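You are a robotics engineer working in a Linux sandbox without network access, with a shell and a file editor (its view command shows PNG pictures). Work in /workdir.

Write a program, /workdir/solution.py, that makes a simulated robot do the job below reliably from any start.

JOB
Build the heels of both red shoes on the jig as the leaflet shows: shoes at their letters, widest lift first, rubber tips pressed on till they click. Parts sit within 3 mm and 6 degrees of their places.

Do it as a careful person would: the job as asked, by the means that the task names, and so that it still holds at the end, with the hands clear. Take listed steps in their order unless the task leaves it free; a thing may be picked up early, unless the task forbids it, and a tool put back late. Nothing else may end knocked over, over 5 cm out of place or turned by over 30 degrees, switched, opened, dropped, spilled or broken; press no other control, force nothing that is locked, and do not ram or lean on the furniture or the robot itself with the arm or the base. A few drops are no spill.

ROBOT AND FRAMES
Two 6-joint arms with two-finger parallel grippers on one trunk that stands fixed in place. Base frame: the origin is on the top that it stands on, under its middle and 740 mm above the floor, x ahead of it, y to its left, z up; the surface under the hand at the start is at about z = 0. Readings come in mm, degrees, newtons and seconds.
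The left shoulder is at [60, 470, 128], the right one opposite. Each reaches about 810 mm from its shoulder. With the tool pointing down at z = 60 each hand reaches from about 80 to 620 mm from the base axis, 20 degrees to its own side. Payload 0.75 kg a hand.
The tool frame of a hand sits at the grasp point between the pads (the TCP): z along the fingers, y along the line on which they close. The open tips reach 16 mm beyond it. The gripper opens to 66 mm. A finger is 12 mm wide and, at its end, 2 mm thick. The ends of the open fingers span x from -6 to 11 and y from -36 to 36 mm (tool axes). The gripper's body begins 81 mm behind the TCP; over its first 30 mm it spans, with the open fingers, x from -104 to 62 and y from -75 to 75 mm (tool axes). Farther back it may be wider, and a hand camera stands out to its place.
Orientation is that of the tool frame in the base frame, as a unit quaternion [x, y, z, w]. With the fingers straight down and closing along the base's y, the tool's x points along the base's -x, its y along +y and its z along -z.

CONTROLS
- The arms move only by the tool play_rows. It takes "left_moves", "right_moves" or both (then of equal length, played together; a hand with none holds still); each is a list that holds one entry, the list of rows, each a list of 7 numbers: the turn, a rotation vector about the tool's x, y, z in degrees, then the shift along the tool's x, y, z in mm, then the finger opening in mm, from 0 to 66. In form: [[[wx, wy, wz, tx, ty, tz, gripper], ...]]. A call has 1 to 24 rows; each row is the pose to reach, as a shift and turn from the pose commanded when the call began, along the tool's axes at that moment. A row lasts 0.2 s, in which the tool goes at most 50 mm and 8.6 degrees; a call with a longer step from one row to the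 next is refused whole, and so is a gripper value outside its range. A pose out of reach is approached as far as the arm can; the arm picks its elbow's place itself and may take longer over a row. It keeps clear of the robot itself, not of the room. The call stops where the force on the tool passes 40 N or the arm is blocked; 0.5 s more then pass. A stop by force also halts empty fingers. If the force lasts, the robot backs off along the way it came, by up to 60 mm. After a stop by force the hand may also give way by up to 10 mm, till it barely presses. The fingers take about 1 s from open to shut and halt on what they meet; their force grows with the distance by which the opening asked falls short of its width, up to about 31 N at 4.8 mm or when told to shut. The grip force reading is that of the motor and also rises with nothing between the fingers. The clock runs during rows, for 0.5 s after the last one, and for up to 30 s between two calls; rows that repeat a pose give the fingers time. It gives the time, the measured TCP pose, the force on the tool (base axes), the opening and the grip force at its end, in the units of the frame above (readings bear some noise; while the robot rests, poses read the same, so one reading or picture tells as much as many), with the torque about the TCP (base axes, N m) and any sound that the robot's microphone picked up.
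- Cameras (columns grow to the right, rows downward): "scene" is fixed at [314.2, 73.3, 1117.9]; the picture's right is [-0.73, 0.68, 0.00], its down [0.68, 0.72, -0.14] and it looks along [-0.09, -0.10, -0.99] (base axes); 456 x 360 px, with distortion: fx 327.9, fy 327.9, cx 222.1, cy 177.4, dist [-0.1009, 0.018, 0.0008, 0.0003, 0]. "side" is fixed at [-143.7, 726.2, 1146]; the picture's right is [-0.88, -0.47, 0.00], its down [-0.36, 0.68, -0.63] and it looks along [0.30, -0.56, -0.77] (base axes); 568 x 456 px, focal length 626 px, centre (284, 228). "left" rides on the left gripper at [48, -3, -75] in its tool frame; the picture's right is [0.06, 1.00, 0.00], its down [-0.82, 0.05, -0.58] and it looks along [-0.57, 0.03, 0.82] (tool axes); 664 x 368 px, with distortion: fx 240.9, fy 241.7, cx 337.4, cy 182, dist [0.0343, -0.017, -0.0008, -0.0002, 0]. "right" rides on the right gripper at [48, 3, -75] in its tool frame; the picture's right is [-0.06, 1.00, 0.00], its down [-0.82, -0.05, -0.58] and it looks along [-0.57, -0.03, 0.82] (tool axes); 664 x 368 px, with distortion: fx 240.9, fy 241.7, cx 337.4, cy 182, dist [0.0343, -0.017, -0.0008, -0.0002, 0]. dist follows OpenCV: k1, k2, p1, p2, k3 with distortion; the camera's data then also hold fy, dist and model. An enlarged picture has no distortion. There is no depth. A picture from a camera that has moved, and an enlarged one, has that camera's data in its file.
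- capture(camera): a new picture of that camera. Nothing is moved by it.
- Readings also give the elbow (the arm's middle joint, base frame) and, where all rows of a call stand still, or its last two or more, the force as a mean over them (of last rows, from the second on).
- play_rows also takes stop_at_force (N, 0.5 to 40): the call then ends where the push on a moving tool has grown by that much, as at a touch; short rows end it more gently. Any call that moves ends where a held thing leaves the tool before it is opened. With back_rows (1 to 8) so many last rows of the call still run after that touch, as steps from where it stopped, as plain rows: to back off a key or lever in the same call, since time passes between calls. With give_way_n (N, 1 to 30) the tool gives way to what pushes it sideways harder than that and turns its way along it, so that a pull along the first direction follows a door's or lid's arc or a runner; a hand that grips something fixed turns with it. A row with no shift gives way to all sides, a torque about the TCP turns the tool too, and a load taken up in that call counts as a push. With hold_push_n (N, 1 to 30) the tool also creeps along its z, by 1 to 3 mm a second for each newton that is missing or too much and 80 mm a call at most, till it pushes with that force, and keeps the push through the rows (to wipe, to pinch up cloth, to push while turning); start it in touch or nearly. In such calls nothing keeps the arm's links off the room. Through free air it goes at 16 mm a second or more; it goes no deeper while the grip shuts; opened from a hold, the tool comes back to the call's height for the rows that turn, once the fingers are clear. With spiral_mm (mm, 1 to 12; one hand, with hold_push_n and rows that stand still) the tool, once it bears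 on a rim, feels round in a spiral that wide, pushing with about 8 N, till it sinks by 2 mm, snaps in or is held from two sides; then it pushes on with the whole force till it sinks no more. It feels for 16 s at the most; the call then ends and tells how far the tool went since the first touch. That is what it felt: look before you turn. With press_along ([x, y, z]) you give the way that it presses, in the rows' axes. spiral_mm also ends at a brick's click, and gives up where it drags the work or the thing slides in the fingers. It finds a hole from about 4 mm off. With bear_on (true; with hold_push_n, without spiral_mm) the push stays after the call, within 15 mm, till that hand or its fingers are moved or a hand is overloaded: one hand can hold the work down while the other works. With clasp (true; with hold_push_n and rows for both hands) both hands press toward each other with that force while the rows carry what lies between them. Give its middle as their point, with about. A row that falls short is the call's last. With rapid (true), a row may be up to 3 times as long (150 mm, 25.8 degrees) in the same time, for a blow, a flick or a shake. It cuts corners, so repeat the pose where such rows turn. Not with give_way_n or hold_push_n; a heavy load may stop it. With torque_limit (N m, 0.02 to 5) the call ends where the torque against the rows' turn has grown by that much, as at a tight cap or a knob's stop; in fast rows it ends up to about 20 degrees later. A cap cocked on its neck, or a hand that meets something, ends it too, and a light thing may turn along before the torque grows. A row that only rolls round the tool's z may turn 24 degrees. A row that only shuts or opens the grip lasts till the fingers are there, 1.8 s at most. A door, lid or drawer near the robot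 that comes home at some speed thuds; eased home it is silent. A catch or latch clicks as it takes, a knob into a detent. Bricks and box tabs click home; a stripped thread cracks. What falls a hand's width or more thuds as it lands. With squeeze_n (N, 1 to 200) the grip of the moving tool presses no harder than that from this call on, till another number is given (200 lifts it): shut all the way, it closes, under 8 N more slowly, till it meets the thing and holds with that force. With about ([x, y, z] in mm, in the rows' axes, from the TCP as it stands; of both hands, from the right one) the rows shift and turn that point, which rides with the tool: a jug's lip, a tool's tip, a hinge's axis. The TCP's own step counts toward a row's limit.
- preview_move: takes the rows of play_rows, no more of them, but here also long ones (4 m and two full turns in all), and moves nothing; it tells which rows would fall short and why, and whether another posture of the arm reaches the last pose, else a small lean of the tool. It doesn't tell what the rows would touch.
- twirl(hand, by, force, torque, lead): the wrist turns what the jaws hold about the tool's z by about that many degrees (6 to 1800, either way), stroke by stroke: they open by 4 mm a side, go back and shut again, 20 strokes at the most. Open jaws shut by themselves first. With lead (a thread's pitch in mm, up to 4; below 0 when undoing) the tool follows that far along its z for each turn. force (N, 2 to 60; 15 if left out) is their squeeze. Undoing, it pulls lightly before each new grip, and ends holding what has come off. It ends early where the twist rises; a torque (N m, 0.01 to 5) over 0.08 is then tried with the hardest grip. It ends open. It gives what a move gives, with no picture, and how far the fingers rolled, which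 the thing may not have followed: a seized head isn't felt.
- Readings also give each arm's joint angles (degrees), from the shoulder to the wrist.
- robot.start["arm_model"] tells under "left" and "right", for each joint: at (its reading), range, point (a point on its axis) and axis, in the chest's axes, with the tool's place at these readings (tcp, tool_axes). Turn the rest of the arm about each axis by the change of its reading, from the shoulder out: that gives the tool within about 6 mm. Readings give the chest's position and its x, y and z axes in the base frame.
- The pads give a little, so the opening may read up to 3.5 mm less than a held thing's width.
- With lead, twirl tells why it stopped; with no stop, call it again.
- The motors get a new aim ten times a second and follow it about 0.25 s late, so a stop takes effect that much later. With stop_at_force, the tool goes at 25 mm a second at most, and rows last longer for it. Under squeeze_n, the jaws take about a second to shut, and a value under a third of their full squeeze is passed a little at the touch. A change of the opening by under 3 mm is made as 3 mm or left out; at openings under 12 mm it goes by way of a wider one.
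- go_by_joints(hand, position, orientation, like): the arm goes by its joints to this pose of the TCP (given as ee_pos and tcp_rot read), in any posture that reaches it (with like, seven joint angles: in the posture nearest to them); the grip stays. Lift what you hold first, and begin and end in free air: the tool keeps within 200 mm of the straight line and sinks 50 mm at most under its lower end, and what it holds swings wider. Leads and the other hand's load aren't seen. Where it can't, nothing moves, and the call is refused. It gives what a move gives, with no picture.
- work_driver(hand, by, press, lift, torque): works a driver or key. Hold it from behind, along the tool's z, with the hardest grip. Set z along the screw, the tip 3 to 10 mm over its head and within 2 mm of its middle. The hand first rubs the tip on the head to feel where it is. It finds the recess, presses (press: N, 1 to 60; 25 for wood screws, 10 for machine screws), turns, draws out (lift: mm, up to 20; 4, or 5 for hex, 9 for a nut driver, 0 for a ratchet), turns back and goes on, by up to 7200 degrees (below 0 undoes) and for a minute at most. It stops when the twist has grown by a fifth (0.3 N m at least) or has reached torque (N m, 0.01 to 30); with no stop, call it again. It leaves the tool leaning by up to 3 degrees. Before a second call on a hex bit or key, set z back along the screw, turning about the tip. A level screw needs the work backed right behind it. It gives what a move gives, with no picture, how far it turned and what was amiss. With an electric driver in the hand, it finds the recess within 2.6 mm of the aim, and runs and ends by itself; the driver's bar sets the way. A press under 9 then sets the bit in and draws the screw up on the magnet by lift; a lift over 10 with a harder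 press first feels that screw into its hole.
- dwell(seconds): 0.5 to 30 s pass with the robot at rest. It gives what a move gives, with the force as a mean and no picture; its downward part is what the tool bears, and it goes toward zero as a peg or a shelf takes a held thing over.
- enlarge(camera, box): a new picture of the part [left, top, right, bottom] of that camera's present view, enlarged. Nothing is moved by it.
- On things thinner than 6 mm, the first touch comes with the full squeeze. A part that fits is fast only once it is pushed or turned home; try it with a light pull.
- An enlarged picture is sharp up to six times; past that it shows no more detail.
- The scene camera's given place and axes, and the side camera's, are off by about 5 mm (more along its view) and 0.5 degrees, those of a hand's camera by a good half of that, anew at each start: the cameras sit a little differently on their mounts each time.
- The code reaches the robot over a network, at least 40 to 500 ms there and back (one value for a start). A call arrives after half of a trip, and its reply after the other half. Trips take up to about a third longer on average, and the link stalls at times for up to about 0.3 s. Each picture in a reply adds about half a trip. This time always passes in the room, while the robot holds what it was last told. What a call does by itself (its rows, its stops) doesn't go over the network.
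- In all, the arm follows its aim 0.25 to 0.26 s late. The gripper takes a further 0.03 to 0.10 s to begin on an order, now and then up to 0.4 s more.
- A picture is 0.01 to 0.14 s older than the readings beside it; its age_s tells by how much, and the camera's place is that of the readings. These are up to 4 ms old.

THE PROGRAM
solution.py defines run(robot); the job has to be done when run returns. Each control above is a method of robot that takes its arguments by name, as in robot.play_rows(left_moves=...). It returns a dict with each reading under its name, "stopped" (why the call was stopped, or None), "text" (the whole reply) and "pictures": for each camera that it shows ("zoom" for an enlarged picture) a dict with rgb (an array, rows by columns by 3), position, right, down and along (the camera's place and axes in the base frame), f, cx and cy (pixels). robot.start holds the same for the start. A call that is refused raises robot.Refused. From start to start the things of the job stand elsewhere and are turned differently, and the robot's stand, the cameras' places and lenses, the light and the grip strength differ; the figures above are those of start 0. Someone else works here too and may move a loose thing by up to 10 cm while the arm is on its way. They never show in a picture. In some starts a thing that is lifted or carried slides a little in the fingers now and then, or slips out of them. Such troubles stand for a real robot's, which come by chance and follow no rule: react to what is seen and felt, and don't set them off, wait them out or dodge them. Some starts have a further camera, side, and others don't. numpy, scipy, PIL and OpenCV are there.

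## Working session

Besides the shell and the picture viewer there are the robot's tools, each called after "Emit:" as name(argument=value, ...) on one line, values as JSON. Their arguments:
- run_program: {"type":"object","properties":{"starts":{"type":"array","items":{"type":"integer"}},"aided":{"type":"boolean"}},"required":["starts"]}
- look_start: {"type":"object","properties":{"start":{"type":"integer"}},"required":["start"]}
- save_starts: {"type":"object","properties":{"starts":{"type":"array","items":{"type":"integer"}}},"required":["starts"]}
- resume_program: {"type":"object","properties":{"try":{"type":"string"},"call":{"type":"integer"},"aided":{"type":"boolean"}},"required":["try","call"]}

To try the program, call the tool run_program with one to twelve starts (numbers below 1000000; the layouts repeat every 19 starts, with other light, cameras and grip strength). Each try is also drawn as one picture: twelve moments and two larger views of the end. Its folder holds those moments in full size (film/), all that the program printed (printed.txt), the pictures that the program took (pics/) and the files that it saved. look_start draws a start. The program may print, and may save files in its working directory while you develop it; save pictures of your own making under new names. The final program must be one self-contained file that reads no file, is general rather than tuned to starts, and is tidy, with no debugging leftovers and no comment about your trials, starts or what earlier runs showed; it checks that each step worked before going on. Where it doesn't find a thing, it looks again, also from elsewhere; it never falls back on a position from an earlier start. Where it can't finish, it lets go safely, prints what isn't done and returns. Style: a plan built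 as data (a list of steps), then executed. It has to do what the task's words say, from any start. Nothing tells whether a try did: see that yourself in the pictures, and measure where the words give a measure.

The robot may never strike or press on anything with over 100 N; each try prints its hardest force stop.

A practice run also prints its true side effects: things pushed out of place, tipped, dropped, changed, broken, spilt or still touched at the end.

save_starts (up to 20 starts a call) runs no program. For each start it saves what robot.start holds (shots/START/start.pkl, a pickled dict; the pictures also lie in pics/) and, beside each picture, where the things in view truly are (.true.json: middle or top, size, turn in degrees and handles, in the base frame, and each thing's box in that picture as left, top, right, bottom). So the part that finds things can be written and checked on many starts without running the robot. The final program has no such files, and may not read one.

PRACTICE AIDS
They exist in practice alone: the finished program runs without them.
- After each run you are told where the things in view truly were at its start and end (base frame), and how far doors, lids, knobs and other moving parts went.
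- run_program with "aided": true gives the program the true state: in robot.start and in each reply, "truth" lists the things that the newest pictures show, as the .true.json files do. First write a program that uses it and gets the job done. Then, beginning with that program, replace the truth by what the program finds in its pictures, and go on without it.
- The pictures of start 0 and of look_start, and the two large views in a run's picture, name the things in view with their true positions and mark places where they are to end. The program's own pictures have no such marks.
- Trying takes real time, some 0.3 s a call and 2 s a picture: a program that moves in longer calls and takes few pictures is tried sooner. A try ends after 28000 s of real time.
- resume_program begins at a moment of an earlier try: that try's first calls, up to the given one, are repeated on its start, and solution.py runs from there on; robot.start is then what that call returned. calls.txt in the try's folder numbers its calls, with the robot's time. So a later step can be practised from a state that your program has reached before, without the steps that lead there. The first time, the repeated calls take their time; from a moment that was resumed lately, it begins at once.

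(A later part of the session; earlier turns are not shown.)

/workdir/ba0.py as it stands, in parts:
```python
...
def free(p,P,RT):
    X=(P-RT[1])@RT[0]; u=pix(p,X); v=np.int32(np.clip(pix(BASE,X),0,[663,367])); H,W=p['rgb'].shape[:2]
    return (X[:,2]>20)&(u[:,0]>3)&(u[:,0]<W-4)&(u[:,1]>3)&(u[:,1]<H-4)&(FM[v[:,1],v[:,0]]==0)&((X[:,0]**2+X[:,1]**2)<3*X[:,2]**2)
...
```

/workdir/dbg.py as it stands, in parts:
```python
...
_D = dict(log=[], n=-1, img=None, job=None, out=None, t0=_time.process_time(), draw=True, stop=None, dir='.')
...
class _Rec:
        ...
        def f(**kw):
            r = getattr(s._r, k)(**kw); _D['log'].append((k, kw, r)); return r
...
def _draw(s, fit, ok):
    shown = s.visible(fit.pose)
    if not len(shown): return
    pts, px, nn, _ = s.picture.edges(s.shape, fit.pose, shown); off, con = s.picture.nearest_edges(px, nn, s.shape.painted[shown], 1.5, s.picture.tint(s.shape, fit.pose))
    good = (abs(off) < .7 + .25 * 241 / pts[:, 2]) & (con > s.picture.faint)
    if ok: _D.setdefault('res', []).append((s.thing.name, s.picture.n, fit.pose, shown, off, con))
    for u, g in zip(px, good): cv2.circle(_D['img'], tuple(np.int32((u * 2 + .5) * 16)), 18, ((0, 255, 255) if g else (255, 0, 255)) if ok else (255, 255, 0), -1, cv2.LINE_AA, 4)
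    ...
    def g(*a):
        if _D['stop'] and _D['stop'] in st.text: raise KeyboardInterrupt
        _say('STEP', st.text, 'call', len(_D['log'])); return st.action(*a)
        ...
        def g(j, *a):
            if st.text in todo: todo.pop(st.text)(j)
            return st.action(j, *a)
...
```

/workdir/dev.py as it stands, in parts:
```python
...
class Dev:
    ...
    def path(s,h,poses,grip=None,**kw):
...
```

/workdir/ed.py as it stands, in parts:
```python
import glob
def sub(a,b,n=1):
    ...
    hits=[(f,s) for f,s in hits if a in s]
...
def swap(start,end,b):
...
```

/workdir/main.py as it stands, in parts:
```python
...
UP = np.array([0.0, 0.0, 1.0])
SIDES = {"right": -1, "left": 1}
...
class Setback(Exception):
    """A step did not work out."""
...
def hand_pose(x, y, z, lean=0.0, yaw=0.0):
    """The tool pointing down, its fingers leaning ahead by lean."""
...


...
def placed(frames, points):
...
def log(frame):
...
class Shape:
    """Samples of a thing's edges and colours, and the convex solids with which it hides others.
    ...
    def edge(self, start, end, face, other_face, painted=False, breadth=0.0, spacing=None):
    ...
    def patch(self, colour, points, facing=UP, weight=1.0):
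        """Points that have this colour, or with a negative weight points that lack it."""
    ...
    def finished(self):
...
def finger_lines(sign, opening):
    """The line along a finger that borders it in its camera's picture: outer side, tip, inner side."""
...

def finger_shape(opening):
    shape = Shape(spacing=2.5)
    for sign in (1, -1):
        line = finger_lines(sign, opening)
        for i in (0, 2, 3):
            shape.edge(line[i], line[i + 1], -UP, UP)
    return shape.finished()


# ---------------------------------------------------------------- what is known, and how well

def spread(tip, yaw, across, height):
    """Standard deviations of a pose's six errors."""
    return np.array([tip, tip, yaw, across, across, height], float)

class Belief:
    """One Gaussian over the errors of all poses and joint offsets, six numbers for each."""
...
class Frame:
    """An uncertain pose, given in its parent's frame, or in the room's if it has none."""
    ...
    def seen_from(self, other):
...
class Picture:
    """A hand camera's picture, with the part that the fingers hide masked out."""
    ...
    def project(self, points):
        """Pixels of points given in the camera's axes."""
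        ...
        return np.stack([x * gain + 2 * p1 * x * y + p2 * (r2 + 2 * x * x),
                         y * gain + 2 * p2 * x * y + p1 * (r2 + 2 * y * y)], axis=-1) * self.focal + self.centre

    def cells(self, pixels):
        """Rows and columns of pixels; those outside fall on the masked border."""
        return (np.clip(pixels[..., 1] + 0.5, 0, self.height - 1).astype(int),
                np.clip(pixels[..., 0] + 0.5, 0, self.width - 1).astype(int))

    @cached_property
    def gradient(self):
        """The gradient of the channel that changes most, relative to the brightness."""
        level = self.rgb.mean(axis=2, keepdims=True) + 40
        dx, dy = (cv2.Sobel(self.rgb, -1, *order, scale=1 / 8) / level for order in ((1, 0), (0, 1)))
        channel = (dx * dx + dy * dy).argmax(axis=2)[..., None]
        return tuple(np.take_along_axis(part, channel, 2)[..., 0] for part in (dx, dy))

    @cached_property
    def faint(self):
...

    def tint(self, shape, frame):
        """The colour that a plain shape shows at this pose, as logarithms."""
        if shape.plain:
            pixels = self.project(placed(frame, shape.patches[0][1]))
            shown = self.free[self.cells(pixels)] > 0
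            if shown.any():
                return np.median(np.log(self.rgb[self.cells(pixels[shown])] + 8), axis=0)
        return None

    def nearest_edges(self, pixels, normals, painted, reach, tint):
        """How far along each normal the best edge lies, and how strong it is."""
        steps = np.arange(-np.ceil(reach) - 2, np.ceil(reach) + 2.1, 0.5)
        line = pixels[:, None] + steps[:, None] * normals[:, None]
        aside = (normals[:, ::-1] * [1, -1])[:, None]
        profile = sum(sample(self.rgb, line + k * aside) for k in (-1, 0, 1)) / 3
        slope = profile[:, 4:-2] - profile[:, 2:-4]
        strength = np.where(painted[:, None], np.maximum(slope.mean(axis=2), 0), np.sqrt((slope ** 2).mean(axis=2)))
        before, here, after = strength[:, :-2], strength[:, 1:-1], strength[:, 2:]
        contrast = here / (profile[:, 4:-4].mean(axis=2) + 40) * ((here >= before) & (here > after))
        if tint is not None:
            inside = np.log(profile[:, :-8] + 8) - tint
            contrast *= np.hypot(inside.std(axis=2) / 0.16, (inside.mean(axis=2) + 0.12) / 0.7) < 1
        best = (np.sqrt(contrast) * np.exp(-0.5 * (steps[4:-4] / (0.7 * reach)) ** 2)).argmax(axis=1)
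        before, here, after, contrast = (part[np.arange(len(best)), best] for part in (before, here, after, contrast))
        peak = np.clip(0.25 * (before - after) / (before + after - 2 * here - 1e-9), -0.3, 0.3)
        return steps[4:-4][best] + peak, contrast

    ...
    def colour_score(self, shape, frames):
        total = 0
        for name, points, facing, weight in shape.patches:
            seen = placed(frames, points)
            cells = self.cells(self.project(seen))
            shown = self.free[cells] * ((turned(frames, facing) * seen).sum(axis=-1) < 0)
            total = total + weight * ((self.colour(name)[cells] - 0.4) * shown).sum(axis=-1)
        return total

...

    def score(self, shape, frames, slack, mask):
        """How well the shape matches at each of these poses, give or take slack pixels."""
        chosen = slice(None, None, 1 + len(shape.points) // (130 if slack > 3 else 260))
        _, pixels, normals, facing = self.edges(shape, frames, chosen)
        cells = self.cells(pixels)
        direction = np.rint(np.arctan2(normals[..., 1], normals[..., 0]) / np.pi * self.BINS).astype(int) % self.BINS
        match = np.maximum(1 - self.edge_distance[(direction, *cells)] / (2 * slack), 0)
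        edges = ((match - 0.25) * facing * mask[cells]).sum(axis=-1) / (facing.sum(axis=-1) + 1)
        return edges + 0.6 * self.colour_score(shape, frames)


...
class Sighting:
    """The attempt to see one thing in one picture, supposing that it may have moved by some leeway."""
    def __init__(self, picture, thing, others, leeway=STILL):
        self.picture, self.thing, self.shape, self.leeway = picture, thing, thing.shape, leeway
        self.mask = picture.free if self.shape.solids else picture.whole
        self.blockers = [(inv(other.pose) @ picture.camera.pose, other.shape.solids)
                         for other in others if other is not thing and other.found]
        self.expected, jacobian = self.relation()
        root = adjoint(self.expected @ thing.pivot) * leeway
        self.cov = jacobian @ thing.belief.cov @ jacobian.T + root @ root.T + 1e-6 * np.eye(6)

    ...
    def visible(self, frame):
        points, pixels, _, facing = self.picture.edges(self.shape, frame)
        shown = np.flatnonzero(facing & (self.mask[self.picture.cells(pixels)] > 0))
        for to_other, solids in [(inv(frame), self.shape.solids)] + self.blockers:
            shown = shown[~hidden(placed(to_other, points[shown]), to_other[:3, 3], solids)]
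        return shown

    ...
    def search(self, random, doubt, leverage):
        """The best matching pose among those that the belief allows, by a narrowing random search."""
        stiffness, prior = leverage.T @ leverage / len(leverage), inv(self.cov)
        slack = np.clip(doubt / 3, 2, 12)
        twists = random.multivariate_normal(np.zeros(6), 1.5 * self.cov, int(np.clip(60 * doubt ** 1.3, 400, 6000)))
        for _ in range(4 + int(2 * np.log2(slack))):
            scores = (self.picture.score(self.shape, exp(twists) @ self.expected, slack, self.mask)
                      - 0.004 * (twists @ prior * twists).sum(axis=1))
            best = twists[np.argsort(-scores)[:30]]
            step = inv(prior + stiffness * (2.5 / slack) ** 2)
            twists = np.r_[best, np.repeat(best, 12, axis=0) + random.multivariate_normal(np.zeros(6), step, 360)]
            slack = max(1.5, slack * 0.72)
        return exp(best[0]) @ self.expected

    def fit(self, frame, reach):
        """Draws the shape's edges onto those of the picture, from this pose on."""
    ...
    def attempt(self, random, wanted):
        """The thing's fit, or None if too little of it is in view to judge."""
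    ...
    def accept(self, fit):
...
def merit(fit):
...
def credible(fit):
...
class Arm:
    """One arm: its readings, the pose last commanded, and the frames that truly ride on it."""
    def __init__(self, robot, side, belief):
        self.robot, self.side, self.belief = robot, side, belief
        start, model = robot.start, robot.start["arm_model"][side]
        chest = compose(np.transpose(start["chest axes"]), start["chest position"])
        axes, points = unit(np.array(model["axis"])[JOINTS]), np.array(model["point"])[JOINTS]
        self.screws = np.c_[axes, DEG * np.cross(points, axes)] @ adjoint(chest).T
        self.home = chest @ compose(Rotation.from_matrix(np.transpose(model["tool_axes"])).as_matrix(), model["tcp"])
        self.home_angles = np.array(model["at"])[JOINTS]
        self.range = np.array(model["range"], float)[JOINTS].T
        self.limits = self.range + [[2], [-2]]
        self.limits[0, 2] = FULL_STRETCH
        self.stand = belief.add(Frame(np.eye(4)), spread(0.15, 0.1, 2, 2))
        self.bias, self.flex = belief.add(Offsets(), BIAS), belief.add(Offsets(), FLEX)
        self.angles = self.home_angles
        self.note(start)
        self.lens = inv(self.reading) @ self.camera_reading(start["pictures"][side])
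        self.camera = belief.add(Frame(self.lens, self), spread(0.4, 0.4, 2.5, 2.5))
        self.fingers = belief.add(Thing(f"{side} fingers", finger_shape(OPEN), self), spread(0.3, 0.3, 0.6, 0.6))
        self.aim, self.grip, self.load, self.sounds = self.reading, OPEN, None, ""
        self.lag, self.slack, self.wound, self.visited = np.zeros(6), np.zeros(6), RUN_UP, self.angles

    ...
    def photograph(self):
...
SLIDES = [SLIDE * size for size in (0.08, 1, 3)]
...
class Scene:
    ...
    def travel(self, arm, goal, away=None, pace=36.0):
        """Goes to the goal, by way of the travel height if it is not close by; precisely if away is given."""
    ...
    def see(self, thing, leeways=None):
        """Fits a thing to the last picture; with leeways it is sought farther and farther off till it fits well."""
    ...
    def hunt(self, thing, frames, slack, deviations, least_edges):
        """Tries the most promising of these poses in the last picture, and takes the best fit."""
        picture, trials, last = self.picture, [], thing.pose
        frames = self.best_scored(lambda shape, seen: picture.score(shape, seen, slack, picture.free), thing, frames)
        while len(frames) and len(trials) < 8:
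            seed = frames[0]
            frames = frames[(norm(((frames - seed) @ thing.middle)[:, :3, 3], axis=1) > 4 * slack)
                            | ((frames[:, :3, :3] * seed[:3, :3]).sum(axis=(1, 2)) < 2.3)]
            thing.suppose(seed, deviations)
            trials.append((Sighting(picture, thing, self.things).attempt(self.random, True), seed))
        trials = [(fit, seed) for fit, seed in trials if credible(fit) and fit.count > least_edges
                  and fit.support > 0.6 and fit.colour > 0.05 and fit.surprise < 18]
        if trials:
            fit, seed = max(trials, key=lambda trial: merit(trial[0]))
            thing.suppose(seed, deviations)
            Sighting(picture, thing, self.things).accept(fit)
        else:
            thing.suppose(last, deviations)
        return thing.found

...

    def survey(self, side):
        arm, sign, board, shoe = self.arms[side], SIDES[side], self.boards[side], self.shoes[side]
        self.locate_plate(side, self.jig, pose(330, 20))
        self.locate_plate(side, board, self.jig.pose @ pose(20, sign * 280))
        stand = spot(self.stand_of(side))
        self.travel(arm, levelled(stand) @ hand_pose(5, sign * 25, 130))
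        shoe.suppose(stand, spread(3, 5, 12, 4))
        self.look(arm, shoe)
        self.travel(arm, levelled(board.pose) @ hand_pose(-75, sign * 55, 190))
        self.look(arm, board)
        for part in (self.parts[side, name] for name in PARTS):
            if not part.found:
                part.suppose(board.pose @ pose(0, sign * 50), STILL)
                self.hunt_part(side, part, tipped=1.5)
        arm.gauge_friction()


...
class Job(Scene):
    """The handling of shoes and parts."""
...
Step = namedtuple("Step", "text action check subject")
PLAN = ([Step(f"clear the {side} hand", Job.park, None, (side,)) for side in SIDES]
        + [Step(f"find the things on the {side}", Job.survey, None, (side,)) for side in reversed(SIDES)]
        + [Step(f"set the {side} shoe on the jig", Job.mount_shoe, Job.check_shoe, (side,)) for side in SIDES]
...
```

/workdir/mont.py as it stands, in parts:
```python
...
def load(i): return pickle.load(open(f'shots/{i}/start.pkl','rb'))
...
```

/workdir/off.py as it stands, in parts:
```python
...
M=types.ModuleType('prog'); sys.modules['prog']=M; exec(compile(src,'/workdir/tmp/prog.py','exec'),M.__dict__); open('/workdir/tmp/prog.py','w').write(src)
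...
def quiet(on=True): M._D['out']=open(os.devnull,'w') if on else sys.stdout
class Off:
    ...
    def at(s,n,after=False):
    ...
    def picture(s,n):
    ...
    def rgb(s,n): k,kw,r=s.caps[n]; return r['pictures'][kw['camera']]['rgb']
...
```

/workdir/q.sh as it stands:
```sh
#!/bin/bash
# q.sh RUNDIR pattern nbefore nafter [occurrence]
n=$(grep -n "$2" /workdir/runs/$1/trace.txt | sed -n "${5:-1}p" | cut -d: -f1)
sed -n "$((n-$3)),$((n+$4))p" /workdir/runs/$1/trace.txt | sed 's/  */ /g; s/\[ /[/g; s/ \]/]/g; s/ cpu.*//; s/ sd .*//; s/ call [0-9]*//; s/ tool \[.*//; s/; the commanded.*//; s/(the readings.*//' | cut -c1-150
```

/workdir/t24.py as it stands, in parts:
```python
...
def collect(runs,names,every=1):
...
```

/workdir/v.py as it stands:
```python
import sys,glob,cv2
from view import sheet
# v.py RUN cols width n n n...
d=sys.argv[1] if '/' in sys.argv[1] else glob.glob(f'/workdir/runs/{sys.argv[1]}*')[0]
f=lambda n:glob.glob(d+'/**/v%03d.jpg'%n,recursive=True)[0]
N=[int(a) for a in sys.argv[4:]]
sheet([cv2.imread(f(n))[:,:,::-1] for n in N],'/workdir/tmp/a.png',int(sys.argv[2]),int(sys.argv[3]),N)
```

```bash
cd /workdir && ./q.sh 034_start205 "SETBACK the left arm was stopped" 0 26 2 | cut -c1-125; ./q.sh 034_start205 "SETBACK the left grey lift did not" 12 0 3 | cut -c1-125; python v.py 034_start205 2 760 57 60
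```

```text
SETBACK the left arm was stopped in row 1 (left hand): the force on the tool passed its limit at 40 N 
 play left 1 t339 [294.8 338.2 33.4] ypr[-5.9 -0.4 -0.3] trail [0. 0. 0.] F [-1.8 0.6 -0.2] w 62.3 stopped in row 1 (left han
PIC 61 left
 - left cream lift n72 sup0.32 sur16 col0.47
 - left cream lift n67 sup0.87 sur82 col0.48
 + left cream lift n70 sup0.89 sur21 col0.49 WIDE15 in hand [-11.8 5.3 -18.1] ypr[2.5 -0.4 0.3]
STEP put the cream lift on the left shoe
PIC 62 left
 + left cream lift n70 sup0.87 sur0 col0.48 in hand [-11.9 5.3 -18.1] ypr[2.4 -0.3 0.3]
 play left 27 t349 [271.2 72.2 177.8] ypr[-2. 0.1 0.9] trail [0.2 -0.7 -0.4] F [0. -0.4 2.1] w 49.7 
PIC 63 left
 - left cream lift n69 sup0.33 sur10 col0.56
 + left cream lift n60 sup0.98 sur19 col0.61 WIDE5 in hand [-10.8 3.1 -18.3] ypr[2.2 -0.4 -0.1]
 - left shoe n82 sup0.23 sur3 col0.50
 + left shoe n77 sup0.96 sur0 col0.51 WIDE5 in jig [-82.6 52.1 108.4] ypr[-0.2 -1.1 -0.2]
 play left 10 t353 [269.9 74.3 162.7] ypr[-2.7 -0.4 -0.] trail [0.5 -0.1 -2.3] F [-1.7 1.2 0.3] w 49.7 
PIC 64 left
 + left cream lift n70 sup0.99 sur1 col0.60 in hand [-10.8 3. -18.3] ypr[2.1 -0.2 0.1]
 - left board n41 sup0.54 sur2 col0.19
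 + left shoe n88 sup0.99 sur10 col0.51 in jig [-83.1 52.5 110.4] ypr[-0.3 -0.6 -0.1]
 play left 6 t356 [269.4 73.9 153.7] ypr[-2.9 -0.3 -0.2] trail [0.6 -0.3 -0.1] F [-0.5 0. 2.5] w 49.7 
 play left 3 t358 [269.4 73.9 152.] ypr[-2.9 -0.3 -0.2] trail [0.6 -0.3 0.2] F [0. -0.3 2.1] w 49.7 
 == advance 0.6 miss [0.1 -0.2 0.6]
PIC 65 left
 + left cream lift n70 sup0.91 sur1 col0.59 in hand [-10.8 3. -18.1] ypr[2.1 -0.1 0.2]
 play left 6 t361 [269.5 74.3 145.1] ypr[-2.9 -0.9 -1.1] trail [0.6 0.1 6.1] F [-0.1 -0.3 14.] w 49.9 
 play left 3 t362 [269.5 74.4 145.3] ypr[-3. -1.2 -1.4] trail [0.6 0.2 12.2] F [-3.1 5.2 17.5] w 49.9 
 - right board n12 sup0.58 sur1 col0.03
 + left shoe n84 sup0.87 sur1 col0.30 in jig [-85.1 53.5 110.7] ypr[1. -0.3 -0.6]
 play left 10 t581 [268.5 76.4 165.9] ypr[-2.4 -0.6 -1.] trail [0.6 0.1 -0.6] F [-1.1 0. 1.1] w 42.7 
PIC 109 left
 + left grey lift n58 sup0.95 sur0 col0.41 in hand [-11.9 2.8 -17.5] ypr[2.9 0.3 0.4]
 + left shoe n88 sup1.00 sur2 col0.35 in jig [-85.1 53.6 110.7] ypr[1. -0.3 -0.6]
 play left 6 t584 [268.9 75.9 158.5] ypr[-2.5 -0.7 -1.3] trail [1.1 -0.3 6.8] F [-0.7 -0.4 13.8] w 42.8 
 play left 3 t586 [268.9 75.9 158.5] ypr[-2.4 -0.8 -1.4] trail [1.1 -0.3 8.8] F [-0.9 0.8 15.5] w 42.8 
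 == advance 7.3 miss [0.5 -0.2 7.3]
PIC 110 left
 + left grey lift n58 sup0.97 sur0 col0.41 in hand [-11.9 2.8 -17.4] ypr[2.9 0.4 0.4]
 play left 7 t589 [269.3 74.8 170.5] ypr[-2.4 -0.5 -0.9] trail [-0.6 2.1 -10.7] F [-1.3 2.1 -2.7] w 42.7 
SETBACK the left grey lift did not go on
```

View /workdir/tmp/a.png

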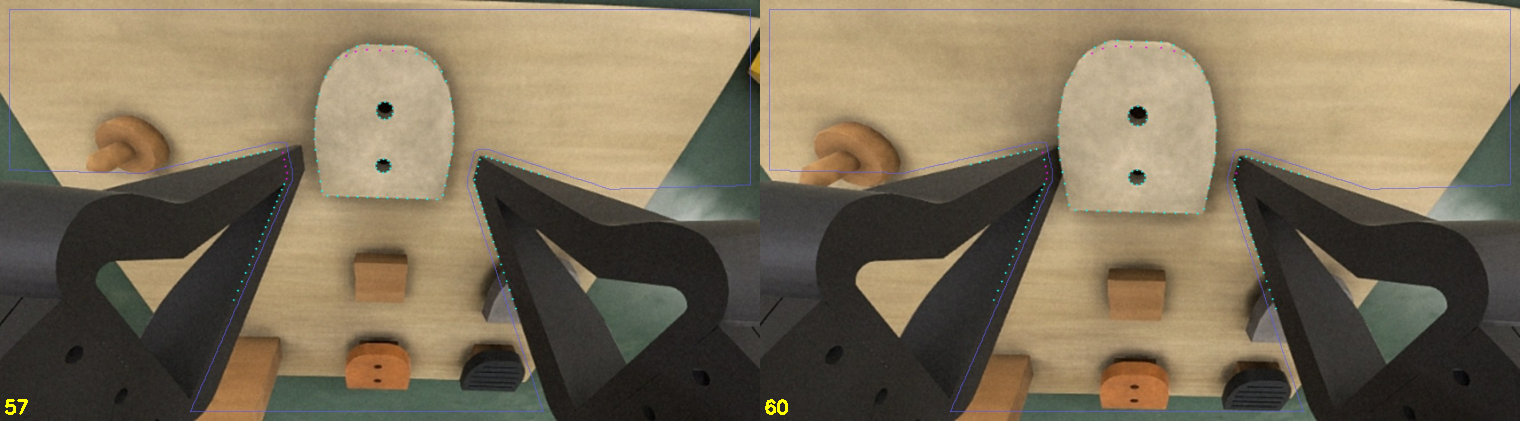

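```bash
cd /workdir && tail -2 runs/034_start210/trace.txt | cut -c1-120; ./q.sh 034_start210 "SETBACK the right orange lift is not wh" 9 0 | cut -c1-125; ./q.sh 034_start210 "SETBACK the right grey lift is not wh" 8 0 | cut -c1-125;  ./q.sh 034_start210 "SETBACK the right arm was out" 9 1 | cut -c1-135
```

```text
right bias [-0.5  0.1  0.   3.5 -1.7  2.1] mount [-0.3 -0.3  0.2 -0.1 -2.1  3.9] fingers [-0.2 -0.2 -0.1  0.5  0.1 -0.9]
left bias [ 1.3  0.5 -0.1 -6.7 -0.6  0.9] mount [-0.1  0.2  0.  -0.5 -1.4 -1.9] fingers [ 0.1 -0.2  0.1  0.4  0.2 -0. ] 
 play right 25 t339 [254.7 32.5 177.4] ypr[1.5 -19.6 -2.] trail [-3. 1.6 4.5] F [-0.1 -0.3 1.5] w 45.8 
PIC 68 right
 + right orange lift n64 sup0.88 sur5 col0.62 WIDE5 in hand [-9.2 0.2 -13.2] ypr[0.7 21. 3.8]
 + right shoe n86 sup0.94 sur5 col0.29 in jig [-82.9 -54.5 112.] ypr[0.4 0. -1.2]
 - left shoe n37 sup0.43 sur3 col0.28
 play right 10 t342 [259.4 33.1 164.7] ypr[2.3 -21. -5.3] trail [-1.7 2.1 3.7] F [-0.5 -2.2 0.1] w 45.8 
PIC 69 right
 - right orange lift n65 sup0.52 sur0 col0.55
 + right shoe n84 sup0.94 sur2 col0.32 in jig [-82.8 -54.6 111.9] ypr[0.5 -0. -1.1]
SETBACK the right orange lift is not where it was
PIC 88 right
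 + right grey lift n56 sup0.96 sur6 col0.25 in hand [-7.1 0.2 -13.7] ypr[-0. 19.9 0.3]
 play right 26 t447 [255.1 30.9 179.7] ypr[1.7 -20.5 -1.7] trail [-2.7 1.8 4.5] F [0.1 2.1 2.4] w 42.3 
PIC 89 right
 - right grey lift n56 sup0.41 sur18 col0.36
 - right grey lift n57 sup0.47 sur2 col0.35
 - right grey lift n56 sup0.48 sur0 col0.35
 + right shoe n83 sup0.95 sur3 col0.20 in jig [-82.9 -54.6 111.4] ypr[0.6 -0.2 -0.8]
SETBACK the right grey lift is not where it was
 - right grey lift n69 sup0.26 sur7 col0.40
 - right grey lift n58 sup0.36 sur12 col0.50
 - right grey lift n78 sup0.33 sur3 col0.30
 + right grey lift n58 sup0.93 sur7 col0.66 in room [143.7 -352.2 3.5] ypr[-127.3 0.9 -0.1]
 == hunt True
 play right 12 t565 [99.6 -383. 194.2] ypr[26.9 1.5 0.4] trail [2.2 2.5 0.3] F [0.5 1.7 1.9] w 65.5 
PIC 115 right
 + right grey lift n65 sup0.85 sur2 col0.71 in room [144.1 -355.5 -0.] ypr[-127. 0.6 0.3]
 == grasp [-1.6 -3.1 18.4] ypr[90. -20. 0.]
SETBACK the right arm was out of reach
 play right 40 t578 [125.5 -335.3 96.8] ypr[-39.1 -17.8 0.1] trail [2.6 5.7 7.5] F [0. 0.6 4.7] w 65.5 
```

```bash
cd /workdir && python v.py 034_start210 2 760 69 89; cat off.py | cut -c1-200
```

```text
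"offline access to recorded looks:  O=Off('012'); j=O.at(n) (before look n) / O.at(n,True) (after); O.picture(n)"
import glob,pickle,sys,os,io,types,numpy as np,cv2
src=''.join(open(f).read() for f in sorted(glob.glob('/workdir/src/*.py')))+'\n\n'+open('/workdir/dbg.py').read()
M=types.ModuleType('prog'); sys.modules['prog']=M; exec(compile(src,'/workdir/tmp/prog.py','exec'),M.__dict__); open('/workdir/tmp/prog.py','w').write(src)
M._D.update(out=sys.stdout,dir='/workdir/tmp/off'); os.makedirs('/workdir/tmp/off',exist_ok=True)
def quiet(on=True): M._D['out']=open(os.devnull,'w') if on else sys.stdout
class Off:
    Refused=RuntimeError
    def __init__(s,run):
        s.dir=glob.glob(f'/workdir/runs/{run}*')[0]; R=pickle.load(open(s.dir+'/rec.pkl','rb')); s.R=R; s.start=R['start']; s.snaps=R.get('snaps') or {}
        s.caps=[(k,kw,r) for k,kw,r in R['log'] if k=='capture']; s.job=M.Job(s)
    def capture(s,camera):
        M._D['log'].append(s.caps[s.n]); M._D['log'][:]=M._D['log'][-1:]; return s.caps[s.n][2]
    def at(s,n,after=False):
        M._flush(); s.n=n; M._D['n']=n-1; side,w,a,b=s.snaps[n]; M._restore(s.job,b if after else a); s.arm=s.job.arms[side]; s.T={t.name:t for t in s.job.things}; s.wanted=[s.T[x] for x in w]; return
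    def picture(s,n):
        s.at(n,True); s.job.picture=M.Picture(s.caps[n][2]['pictures'][s.arm.side],s.arm.camera,s.arm.fingers,s.arm.width); s.job.picture.n=n
        M._D['img']=cv2.resize(s.rgb(n),None,fx=2,fy=2,interpolation=cv2.INTER_CUBIC); M._D['n']=n; return s.job.picture
    def rgb(s,n): k,kw,r=s.caps[n]; return r['pictures'][kw['camera']]['rgb']
    def truth(s,n): return s.caps[n][2].get('truth')
```

View /workdir/tmp/a.png

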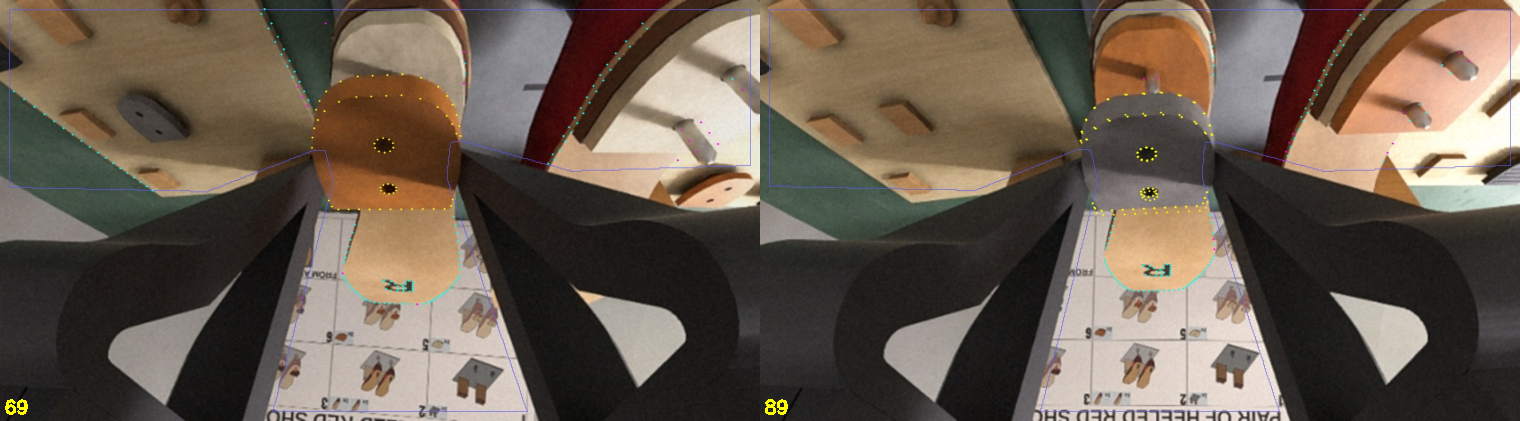

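```bash
cd /workdir && cat > t60.py <<'EOF'
"finger calibration over the first looks of recorded runs"
import sys,glob,pickle,numpy as np
from multiprocessing import Pool
def one(d):
    import off; from off import M
    off.quiet(); M._D['draw']=False; out=[]
    O=off.Off(d.split('/')[-1]); 
    for side in ('left','right'):
        ns=[n for n in sorted(O.snaps) if O.snaps[n][0]==side and O.snaps[n][2]['arms'][side][4] is None and O.snaps[n][2]['arms'][side][3]>65]
        res=[]
        for seed,n in enumerate(ns[:3]):
            j=M.Job(O); a=j.arms[side]; j.random=np.random.default_rng(seed); M._D['log'][:]=[O.caps[n]]
            j.picture=M.Picture(O.caps[n][2]['pictures'][side],a.camera,a.fingers,66); j.picture.n=n; M._D['img']=np.zeros((9,9,3),np.uint8)
            s=M.Sighting(j.picture,a.fingers,j.things); f=s.attempt(j.random,False)
            ok=j.see(a.fingers); rel=a.fingers.seen_from(a.camera)[0]
            res.append((M.inv(rel)[:3,3]-a.lens[:3,3],f.support if f else 0,f.colour if f else 0,ok))
        O.at(max(O.snaps),True); a=O.job.arms[side]; end=M.inv(a.fingers.seen_from(a.camera)[0])[:3,3]-a.lens[:3,3]
        out.append((d.split('/')[-1],side,end,res))
    return out
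if __name__=='__main__':
    ds=[d for p in sys.argv[1:] for d in sorted(glob.glob(f'runs/{p}*')) if glob.glob(d+'/rec.pkl')]
    R=[x for o in Pool(6).map(one,ds,1) for x in o]; pickle.dump(R,open('tmp/t60.pkl','wb'))
    np.set_printoptions(precision=1,suppress=True)
    for d,side,end,res in R:
        dev=max(np.linalg.norm(r[0]-end) for r in res)
        if dev>2 or min(r[1] for r in res)<0.8: print(d,side[0],end,'|',' '.join('%s s%.2f c%.2f%s'%(r[0],r[1],r[2],'' if r[3] else ' NO') for r in res))
    print(len(R),'arms; end mean/sd',np.mean([r[2] for r in R],0),np.std([r[2] for r in R],0),'support pct',np.percentile([x[1] for r in R for x in r[3]],[1,5,25,50])*100,'colour',np.percentile([x[2] for r in R for x in r[3]],[1,5,25,50])*100)
EOF
nproc; time OMP_NUM_THREADS=1 python t60.py 022 023 029 030 031 032 034 | cut -c1-170
```

```text
Shell command timed out.
Tool interaction exceeded 880.0 seconds.
```

```bash

```

```text
(no output)
```

```bash
cd /workdir && pkill -f t60.py; nproc; free -g | head -2; cat both.sh; ls -la runs/034_start205/rec.pkl; df -h /workdir | tail -1
```

```text
2
               total        used        free      shared  buff/cache   available
Mem:               3           0           3           0           0           3
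#!/bin/bash
export OMP_NUM_THREADS=1 OPENBLAS_NUM_THREADS=1
python $1 0 > tmp/o0.txt 2>&1 & python $1 1 > tmp/o1.txt 2>&1; wait; cat tmp/o0.txt tmp/o1.txt
-rw-r--r-- 1 agent agent 140773940 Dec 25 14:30 runs/034_start205/rec.pkl
/dev/vda        252G   22G   60G  27% /
```

```bash
cd /workdir && cat > t60x.py <<'EOF'
import glob,pickle,numpy as np,off,gc
from off import M
off.quiet(); out=[]
for p in '022 023 029 030 031 032 034'.split():
  for d in sorted(glob.glob(f'runs/{p}*')):
    if not glob.glob(d+'/rec.pkl'): continue
    O=off.Off(d.split('/')[-1]); O.at(max(O.snaps),True); st=dict(O.start); st['pictures']={k:{a:b for a,b in v.items() if a!='rgb'} for k,v in st['pictures'].items()}
    for side in ('left','right'):
        ns=[n for n in sorted(O.snaps) if O.snaps[n][0]==side and O.snaps[n][2]['arms'][side][4] is None and O.snaps[n][2]['arms'][side][3]>65]
        a=O.job.arms[side]; end=M.inv(a.fingers.seen_from(a.camera)[0])[:3,3]-a.lens[:3,3]
        out.append((d.split('/')[-1],side,st,end,[O.caps[n][2]['pictures'][side] for n in ns[:3]]))
    del O; gc.collect()
pickle.dump(out,open('tmp/fingers.pkl','wb')); print(len(out))
EOF
cat > t60.py <<'EOF'
import sys,pickle,types,numpy as np,off
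from off import M
off.quiet(); M._D['draw']=False; np.set_printoptions(precision=1,suppress=True); R=[]
for d,side,st,end,pics in pickle.load(open('tmp/fingers.pkl','rb'))[int(sys.argv[1])::2]:
    res=[]
    for seed,pic in enumerate(pics):
        a=M.Arm(types.SimpleNamespace(start=st),side,M.Belief()); P=M.Picture(pic,a.camera,a.fingers,66); P.n=0; M._D['img']=np.zeros((9,9,3),np.uint8)
        s=M.Sighting(P,a.fingers,[]); f=s.attempt(np.random.default_rng(seed),False)
        res.append((M.inv(f.pose)[:3,3]-a.lens[:3,3],f.support,f.colour))
    R.append((end,res)); dev=max(np.linalg.norm(r[0]-end) for r in res)
    if dev>2.5 or min(r[1] for r in res)<0.7: print(d[:3],d[9:],side[0],end,'|',' '.join('%s s%.2f c%.2f'%r for r in res))
print(len(R),'arms; sd',np.std([r[0] for r in R],0),'support',np.percentile([x[1] for r in R for x in r[1]],[1,5,25,50])*100,'colour',np.percentile([x[2] for r in R for x in r[1]],[1,5,25,50])*100)
EOF
export OMP_NUM_THREADS=1 OPENBLAS_NUM_THREADS=1; time timeout 300 python t60x.py && time timeout 250 ./both.sh t60.py | cut -c1-150
```

```text
108
023 62 l [-5.3 -0.4  5.6] | [-5.  -0.4  5.8] s0.83 c0.00 [-5.3 -0.2  5.7] s0.97 c0.00 [-3.7  1.5  0.3] s0.69 c0.00
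034 205 l [-2.   3.8  5.2] | [-1.9  3.   5.4] s0.86 c0.00 [ 1.3 -1.7 -4.5] s0.97 c0.00 [ 1.3 -1.8 -4.6] s0.80 c0.00
54 arms; sd [2.6 1.7 2.9] support [80.6 82.9 91.  95.3] colour [0. 0. 0. 0.]
022 63 r [-4.5 -0.5  7. ] | [-1.6 -0.1  3.4] s0.59 c0.00 [-2.2 -1.5  5.7] s0.59 c0.00 [-1.2  0.6  0.3] s0.59 c0.00
54 arms; sd [2.1 1.8 2.9] support [59.4 89.1 93.8 96.9] colour [0. 0. 0. 0.]
real	0m32.102s
user	0m13.638s
sys	0m16.062s

real	0m27.234s
user	0m52.581s
sys	0m0.969s
```

```bash
cd /workdir && cat > tmp/e33.py <<'EOF'
import sys; sys.path.insert(0,'/workdir')
from ed import *
swap('def finger_shape(opening):',None,'''def finger_shape(opening):
    shape = Shape(spacing=2.5)
    for sign in (1, -1):
        line = finger_lines(sign, opening)
        for i in (0, 2, 3):
            shape.edge(line[i], line[i + 1], -UP, UP)
        for i, outward in ((0, [1.1, 0, 0.4]), (3, [0, -1.2 * sign, 0])):
            border = np.linspace(line[i], line[i + 1], 8)
            shape.patch("black", border - outward, -UP, 0.25)
            shape.patch("black", border + outward, -UP, -0.5)
    return shape.finished()


''')
sub('''    @cached_property
    def gradient(self):''','''    def mask(self, shape):
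        """Where in the picture a shape can show; only the fingers, which have no solids, can show anywhere."""
        return self.free if shape.solids else self.whole

    @cached_property
    def gradient(self):''')
sub('shown = self.free[cells] * ((turned','shown = self.mask(shape)[cells] * ((turned')
sub('def score(self, shape, frames, slack, mask):','def score(self, shape, frames, slack):')
sub('* facing * mask[cells])','* facing * self.mask(shape)[cells])')
sub('''        self.mask = picture.free if self.shape.solids else picture.whole
''','')
sub('(self.mask[self.picture.cells(pixels)] > 0)','(self.picture.mask(self.shape)[self.picture.cells(pixels)] > 0)')
sub('self.expected, slack, self.mask)','self.expected, slack)')
sub('picture.score(shape, seen, slack, picture.free)','picture.score(shape, seen, slack)')
sub('Frame(self.lens, self), spread(0.4, 0.4, 2.5, 2.5))','Frame(self.lens, self), spread(0.4, 0.4, 3, 3))')
EOF
python tmp/e33.py; export OMP_NUM_THREADS=1 OPENBLAS_NUM_THREADS=1; time timeout 250 ./both.sh t60.py | cut -c1-150
```

```text
034 205 l [-2.   3.8  5.2] | [ 1.4 -1.9 -4.6] s0.81 c0.75 [ 1.3 -1.7 -4.5] s0.97 c0.65 [ 1.3 -1.8 -4.7] s0.80 c0.49
54 arms; sd [2.6 1.7 2.9] support [81.2 82.9 92.2 95.3] colour [24.2 28.3 48.4 61.3]
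022 63 r [-4.5 -0.5  7. ] | [-2.7  1.5  1.3] s0.70 c0.54 [-4.2 -0.6  6.9] s0.64 c0.80 [ 0.7  1.4 -1.2] s0.53 c0.53
54 arms; sd [2.1 1.8 2.9] support [67.9 89.1 93.8 96.9] colour [31.6 41.4 55.8 68.5]
real	0m37.171s
user	1m12.256s
sys	0m1.035s
```

```bash
cd /workdir && cat > t61.py <<'EOF'
import sys,pickle,types,numpy as np,off,cv2
from off import M
off.quiet(); M._D['draw']=False; np.set_printoptions(precision=1,suppress=True)
for d,side,st,end,pics in pickle.load(open('tmp/fingers.pkl','rb')):
    if (d,side)!=('022_start63','right'): continue
    pic=pics[1]; a=M.Arm(types.SimpleNamespace(start=st),side,M.Belief()); P=M.Picture(pic,a.camera,a.fingers,66); P.n=0
    im=M._D['img']=cv2.resize(pic['rgb'],None,fx=2,fy=2,interpolation=cv2.INTER_CUBIC); s=M.Sighting(P,a.fingers,[]); fs=[]
    for seed in range(8):
        f=s.attempt(np.random.default_rng(seed),False); fs.append(f); print(M.inv(f.pose)[:3,3]-a.lens[:3,3],'s%.2f c%.2f sur%.0f n%d'%(f.support,f.colour,f.surprise,f.count),end=' ; ')
    im=M._D['img']=cv2.resize(pic['rgb'],None,fx=2,fy=2,interpolation=cv2.INTER_CUBIC); M._draw(s,max(fs,key=lambda f:f.colour),True); cv2.imwrite('tmp/a.png',im[180:600,280:1080,::-1])
EOF
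timeout 100 python t61.py
```

```text
[-4.2 -0.6  6.9] s0.64 c0.80 sur13 n64 ; [-4.2 -0.6  6.9] s0.64 c0.80 sur13 n64 ; [-4.5 -1.1  7.9] s0.64 c0.76 sur14 n64 ; [-3.9 -0.2  6. ] s0.62 c0.79 sur13 n64 ; [-5.7 -2.8 13.1] s0.94 c0.88 sur24 n64 ; [-3.3  0.8  3.2] s0.64 c0.78 sur14 n64 ; [-5.7 -2.8 13.1] s0.94 c0.89 sur24 n64 ; [-5.6 -2.8 13.1] s0.95 c0.89 sur24 n64 ; 
```

View /workdir/tmp/a.png

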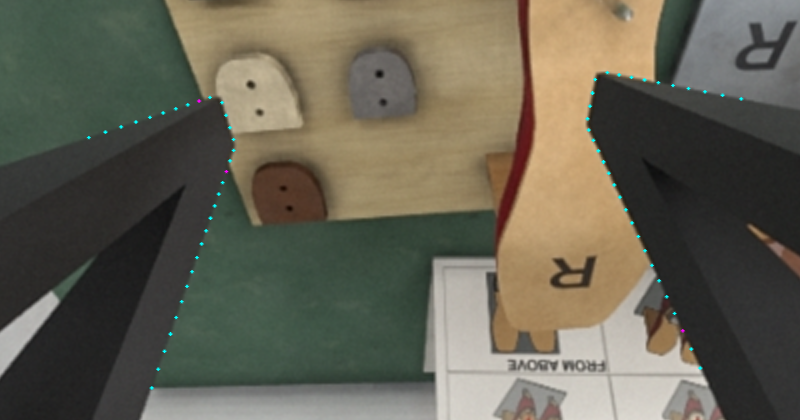

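```bash
cd /workdir && cat > tmp/e34.py <<'EOF'
import sys; sys.path.insert(0,'/workdir')
from ed import *
sub('Frame(self.lens, self), spread(0.4, 0.4, 3, 3))','Frame(self.lens, self), spread(0.4, 0.4, 2.5, 6))')
sub('''    def survey(self, side):''','''    def calibrate(self, side):
        """Finds how the camera sits on the hand, by the best of several searches for the fingers."""
        arm, trials = self.arms[side], []
        for x in (290, 210, 250):
            self.travel(arm, hand_pose(x + self.random.uniform(-15, 15), 330 * SIDES[side], 240))
            sighting = Sighting(arm.photograph(), arm.fingers, [])
            trials += [(sighting, sighting.attempt(self.random, True)) for _ in range(4)]
        trials = [(sighting, fit) for sighting, fit in trials if credible(fit) and fit.support > 0.75]
        if not trials:
            raise Setback(f"the {arm.fingers.name} were not found")
        Sighting.accept(*max(trials, key=lambda trial: merit(trial[1])))

    def survey(self, side):''')
sub('''        + [Step(f"find the things on the {side}"''','''        + [Step(f"calibrate the {side} camera", Job.calibrate, None, (side,)) for side in SIDES]
        + [Step(f"find the things on the {side}"''')
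EOF
python tmp/e34.py; cat > t62.py <<'EOF'
import sys,pickle,types,numpy as np,off
from off import M
off.quiet(); M._D['draw']=False; np.set_printoptions(precision=1,suppress=True); R=[]
for d,side,st,end,pics in pickle.load(open('tmp/fingers.pkl','rb'))[int(sys.argv[1])::2]:
    a=M.Arm(types.SimpleNamespace(start=st),side,M.Belief()); fs=[]; rnd=np.random.default_rng(3)
    for pic in pics:
        P=M.Picture(pic,a.camera,a.fingers,66); P.n=0; M._D['img']=np.zeros((9,9,3),np.uint8); s=M.Sighting(P,a.fingers,[])
        fs+=[s.attempt(rnd,True) for _ in range(4)]
    at=lambda f: M.inv(f.pose)[:3,3]-a.lens[:3,3]
    b=max(fs,key=M.merit); good=sum(np.linalg.norm(at(f)-at(b))<1.5 for f in fs); wrong=[M.merit(f) for f in fs if np.linalg.norm(at(f)-at(b))>2]
    R.append((at(b)@a.lens[:3,:3],b.support,good,M.merit(b)-max(wrong+[0]),np.linalg.norm(at(b)-end)))
    if R[-1][4]>1.5 or good<9 or R[-1][3]<0.15: print(d[:3],d[9:],side[0],end,at(b),'s%.2f good %d margin %.2f'%R[-1][1:4])
print(len(R),'sd',np.std([r[0] for r in R],0),'min support %.2f'%min(r[1] for r in R),'median dev %.2f'%np.median([r[4] for r in R]))
EOF
export OMP_NUM_THREADS=1 OPENBLAS_NUM_THREADS=1; time timeout 500 ./both.sh t62.py | cut -c1-150
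```

```text
034 205 l [-2.   3.8  5.2] [ 1.3 -1.7 -4.6] s0.97 good 12 margin 1.03
54 sd [1.6 1.7 3.5] min support 0.89 median dev 0.33
022 63 r [-4.5 -0.5  7. ] [-5.7 -2.8 13. ] s0.97 good 12 margin 1.06
54 sd [1.8 1.6 3.5] min support 0.88 median dev 0.34
real	1m33.444s
user	3m2.830s
sys	0m1.849s
```

```bash
cd /workdir && cat > t63.py <<'EOF'
import numpy as np,off
from off import M
off.quiet(); np.set_printoptions(precision=2,suppress=True,linewidth=170)
O=off.Off('034_start210')
for n in (69,89):
    P=O.picture(n); t=O.arm.load; fr=t.seen_from(O.arm.camera)[0]
    px=P.project(M.placed(fr,t.shape.patches[0][1])); v=np.log(P.rgb[P.cells(px)]+8)-P.tint(t.shape,fr)
    print(n,t.name,'level',v.mean(1),'hue',v.std(1))
EOF
timeout 200 python t63.py
```

```text
69 right orange lift level [ 0.05  0.13  0.14  0.07 -0.07  0.47  0.5   0.61 -0.2  -0.21 -0.13 -0.08 -0.04 -0.05] hue [0.01 0.   0.01 0.03 0.02 0.03 0.01 0.01 0.02 0.01 0.   0.01 0.01 0.01]
89 right grey lift level [-0.    0.06  0.06 -0.    0.    0.41  0.6   0.67 -0.15 -0.14 -0.1  -0.02 -0.   -0.  ] hue [0.   0.   0.   0.   0.01 0.02 0.02 0.02 0.01 0.01 0.   0.   0.01 0.  ]
```

```bash
cd /workdir && cat > tmp/e35.py <<'EOF'
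import sys; sys.path.insert(0,'/workdir')
from ed import *
swap('''    def tint(self, shape, frame):''','''    def nearest_edges(''','''    def tint(self, shape, frame):
        """The colour of a plain shape at this pose, as logarithms, and its range from shadow to light."""
        if not shape.plain:
            return None
        cells = self.cells(self.project(placed(frame, shape.patches[0][1])))
        logs = np.log(self.rgb[cells][self.free[cells] > 0] + 8)
        if not len(logs):
            return None
        colour = np.median(logs, axis=0)
        shades = [0] + [shade.mean() for shade in logs - colour if shade.std() < 0.08]
        return colour, (min(shades), max(shades))

''')
sub('''            inside = np.log(profile[:, :-8] + 8) - tint
            contrast *= np.hypot(inside.std(axis=2) / 0.16, (inside.mean(axis=2) + 0.12) / 0.7) < 1
''','''            colour, shades = tint
            inside = np.log(profile[:, :-8] + 8) - colour
            level = inside.mean(axis=2) + 0.12
            contrast *= np.hypot(inside.std(axis=2) / 0.16, (level - np.clip(level, *shades)) / 0.7) < 1
''')
EOF
python tmp/e35.py; cat > t64.py <<'EOF'
import sys,glob,gc,numpy as np,off
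from off import M
off.quiet(); M._D['draw']=False; np.set_printoptions(precision=2,suppress=True,linewidth=170)
new=M.Picture.tint
def old(s,*a):
    t=new(s,*a); return t and (t[0],(0,0))
R=[]
for d in (sorted(glob.glob('runs/030*'))+['runs/034_start210','runs/032_start153'])[int(sys.argv[1])::2]:
    O=off.Off(d[5:]); rows=[]
    for n in sorted(O.snaps):
        P=O.picture(n); O.at(n); M._D['img']=np.zeros((9,9,3),np.uint8)
        for t in {O.arm.load,*O.wanted}:
            if t is None or not t.shape.plain: continue
            fs=[]
            for f in (old,new):
                M.Picture.tint=f; fs.append(M.Sighting(P,t,O.job.things,M.SLIDES[0]).attempt(np.random.default_rng(0),True))
            if all(fs):
                dx=np.linalg.norm((fs[0].pose-fs[1].pose)[:3,3]); rows.append((fs[0].support,fs[1].support,dx))
                if dx>0.7 and min(fs[0].support,fs[1].support)>.55: print('  ',n,t.name,t is O.arm.load,'%.2f %.2f dx %.1f'%rows[-1])
    r=np.array(rows); print(d[5:],len(r),'old',np.percentile(r[:,0],[0,5,50]),'new',np.percentile(r[:,1],[0,5,50]),'dx95 %.2f'%np.percentile(r[:,2],95)); del O; gc.collect()
EOF
export OMP_NUM_THREADS=1 OPENBLAS_NUM_THREADS=1; time timeout 550 ./both.sh t64.py | cut -c1-150
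```

```text
   101 right rubber tip True 0.88 0.79 dx 1.1
   115 left rubber tip True 0.87 0.76 dx 2.2
030_start136 78 old [0.7  0.78 0.91] new [0.69 0.76 0.91] dx95 0.11
030_start139 78 old [0.8  0.85 0.92] new [0.8  0.85 0.92] dx95 0.06
   118 left rubber tip True 0.85 0.77 dx 1.2
030_start141 79 old [0.74 0.8  0.93] new [0.74 0.77 0.93] dx95 0.11
030_start143 82 old [0.77 0.84 0.95] new [0.85 0.86 0.96] dx95 0.12
030_start146 79 old [0.71 0.88 0.97] new [0.81 0.88 0.97] dx95 0.07
030_start148 85 old [0.66 0.86 0.95] new [0.66 0.86 0.95] dx95 0.05
034_start210 75 old [0.01 0.37 0.85] new [0.01 0.44 0.9 ] dx95 0.58
   106 right rubber tip True 0.84 0.86 dx 1.5
030_start137 83 old [0.78 0.84 0.94] new [0.78 0.84 0.94] dx95 0.08
030_start140 80 old [0.85 0.87 0.96] new [0.86 0.89 0.96] dx95 0.12
   101 right rubber tip True 0.90 0.89 dx 0.8
   114 left rubber tip True 0.89 0.80 dx 2.3
030_start142 77 old [0.78 0.83 0.93] new [0.78 0.84 0.94] dx95 0.22
030_start145 82 old [0.79 0.82 0.94] new [0.79 0.85 0.95] dx95 0.09
   120 left rubber tip True 0.79 0.74 dx 0.8
030_start147 81 old [0.74 0.81 0.94] new [0.74 0.82 0.94] dx95 0.09
   110 left rubber tip True 0.85 0.79 dx 2.4
030_start149 75 old [0.83 0.85 0.94] new [0.79 0.88 0.95] dx95 0.21
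032_start153 87 old [0.67 0.77 0.94] new [0.68 0.81 0.94] dx95 0.11
real	1m19.803s
user	2m24.459s
sys	0m9.898s
```

```bash
cd /workdir && cat > t65.py <<'EOF'
import sys,glob,gc,numpy as np,off
from off import M
off.quiet(); M._D['draw']=False; np.set_printoptions(precision=2,suppress=True,linewidth=170)
new=M.Picture.tint; last=[0]
def var(g):
    def f(s,*a):
        t=new(s,*a); last[0]=t and t[1]; return t and (t[0],g(*t[1]))
    return f
V=[var(lambda a,b:(0,0)),var(lambda a,b:(a,b)),var(lambda a,b:(0,b)),var(lambda a,b:(a,0))]
for d,ns in ([('030_start136',(101,115)),('030_start142',(114,)),('030_start149',(110,)),('030_start137',(106,))],[('034_start210',range(40,108))])[int(sys.argv[1])]:
    O=off.Off(d)
    for n in ns:
        P=O.picture(n); O.at(n); M._D['img']=np.zeros((9,9,3),np.uint8); t=O.arm.load
        if t is None or not t.shape.plain: continue
        fs=[]
        for f in V:
            M.Picture.tint=f; fs.append(M.Sighting(P,t,O.job.things,M.SLIDES[0]).attempt(np.random.default_rng(0),True))
        if all(fs) and (len(ns)<3 or fs[0].support<.6): print(n,t.name[-11:],np.array(last[0]),np.array([f.support for f in fs]),np.array([np.linalg.norm((f.pose-fs[0].pose)[:3,3]) for f in fs[1:]]))
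    del O; gc.collect()
EOF
export OMP_NUM_THREADS=1 OPENBLAS_NUM_THREADS=1; timeout 550 ./both.sh t65.py | cut -c1-150
```

```text
101  rubber tip [-0.27  0.18] [0.88 0.79 0.79 0.88] [1.1 1.1 0. ]
115  rubber tip [-0.42  0.51] [0.87 0.76 0.76 0.89] [2.21 2.21 0.07]
114  rubber tip [-0.25  0.29] [0.89 0.8  0.8  0.89] [2.3 2.3 0. ]
110  rubber tip [-0.46  0.4 ] [0.85 0.79 0.79 0.85] [2.43 2.43 0.  ]
106  rubber tip [-0.21  0.37] [0.84 0.86 0.86 0.84] [1.46 1.46 0.  ]
69 orange lift [-0.21  0.62] [0.52 0.94 0.94 0.52] [0.08 0.08 0.  ]
70 orange lift [-0.18  0.61] [0.58 0.92 0.92 0.58] [0.09 0.09 0.  ]
72 orange lift [-0.16  0.59] [0.57 0.97 0.97 0.57] [0.03 0.03 0.  ]
74 orange lift [-0.18  0.63] [0.55 0.94 0.94 0.55] [0.22 0.22 0.  ]
80 orange lift [-0.21  0.06] [0.43 0.45 0.45 0.43] [0.04 0.04 0.  ]
89 t grey lift [-0.13  0.67] [0.41 0.58 0.58 0.41] [1.62 1.62 0.01]
90 t grey lift [-0.12  0.67] [0.39 0.54 0.54 0.39] [1.64 1.64 0.02]
91 t grey lift [-0.13  0.65] [0.41 0.53 0.53 0.41] [1.69 1.69 0.  ]
98 t grey lift [-0.06  0.86] [0.49 0.98 0.98 0.49] [0.13 0.13 0.  ]
99 t grey lift [-0.41  0.23] [0.46 0.52 0.46 0.52] [0.22 0.   0.22]
100 t grey lift [-0.32  0.31] [0.32 0.43 0.32 0.43] [0.55 0.   0.55]
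105 t grey lift [-0.26  0.43] [0.23 0.23 0.23 0.23] [0. 0. 0.]
```

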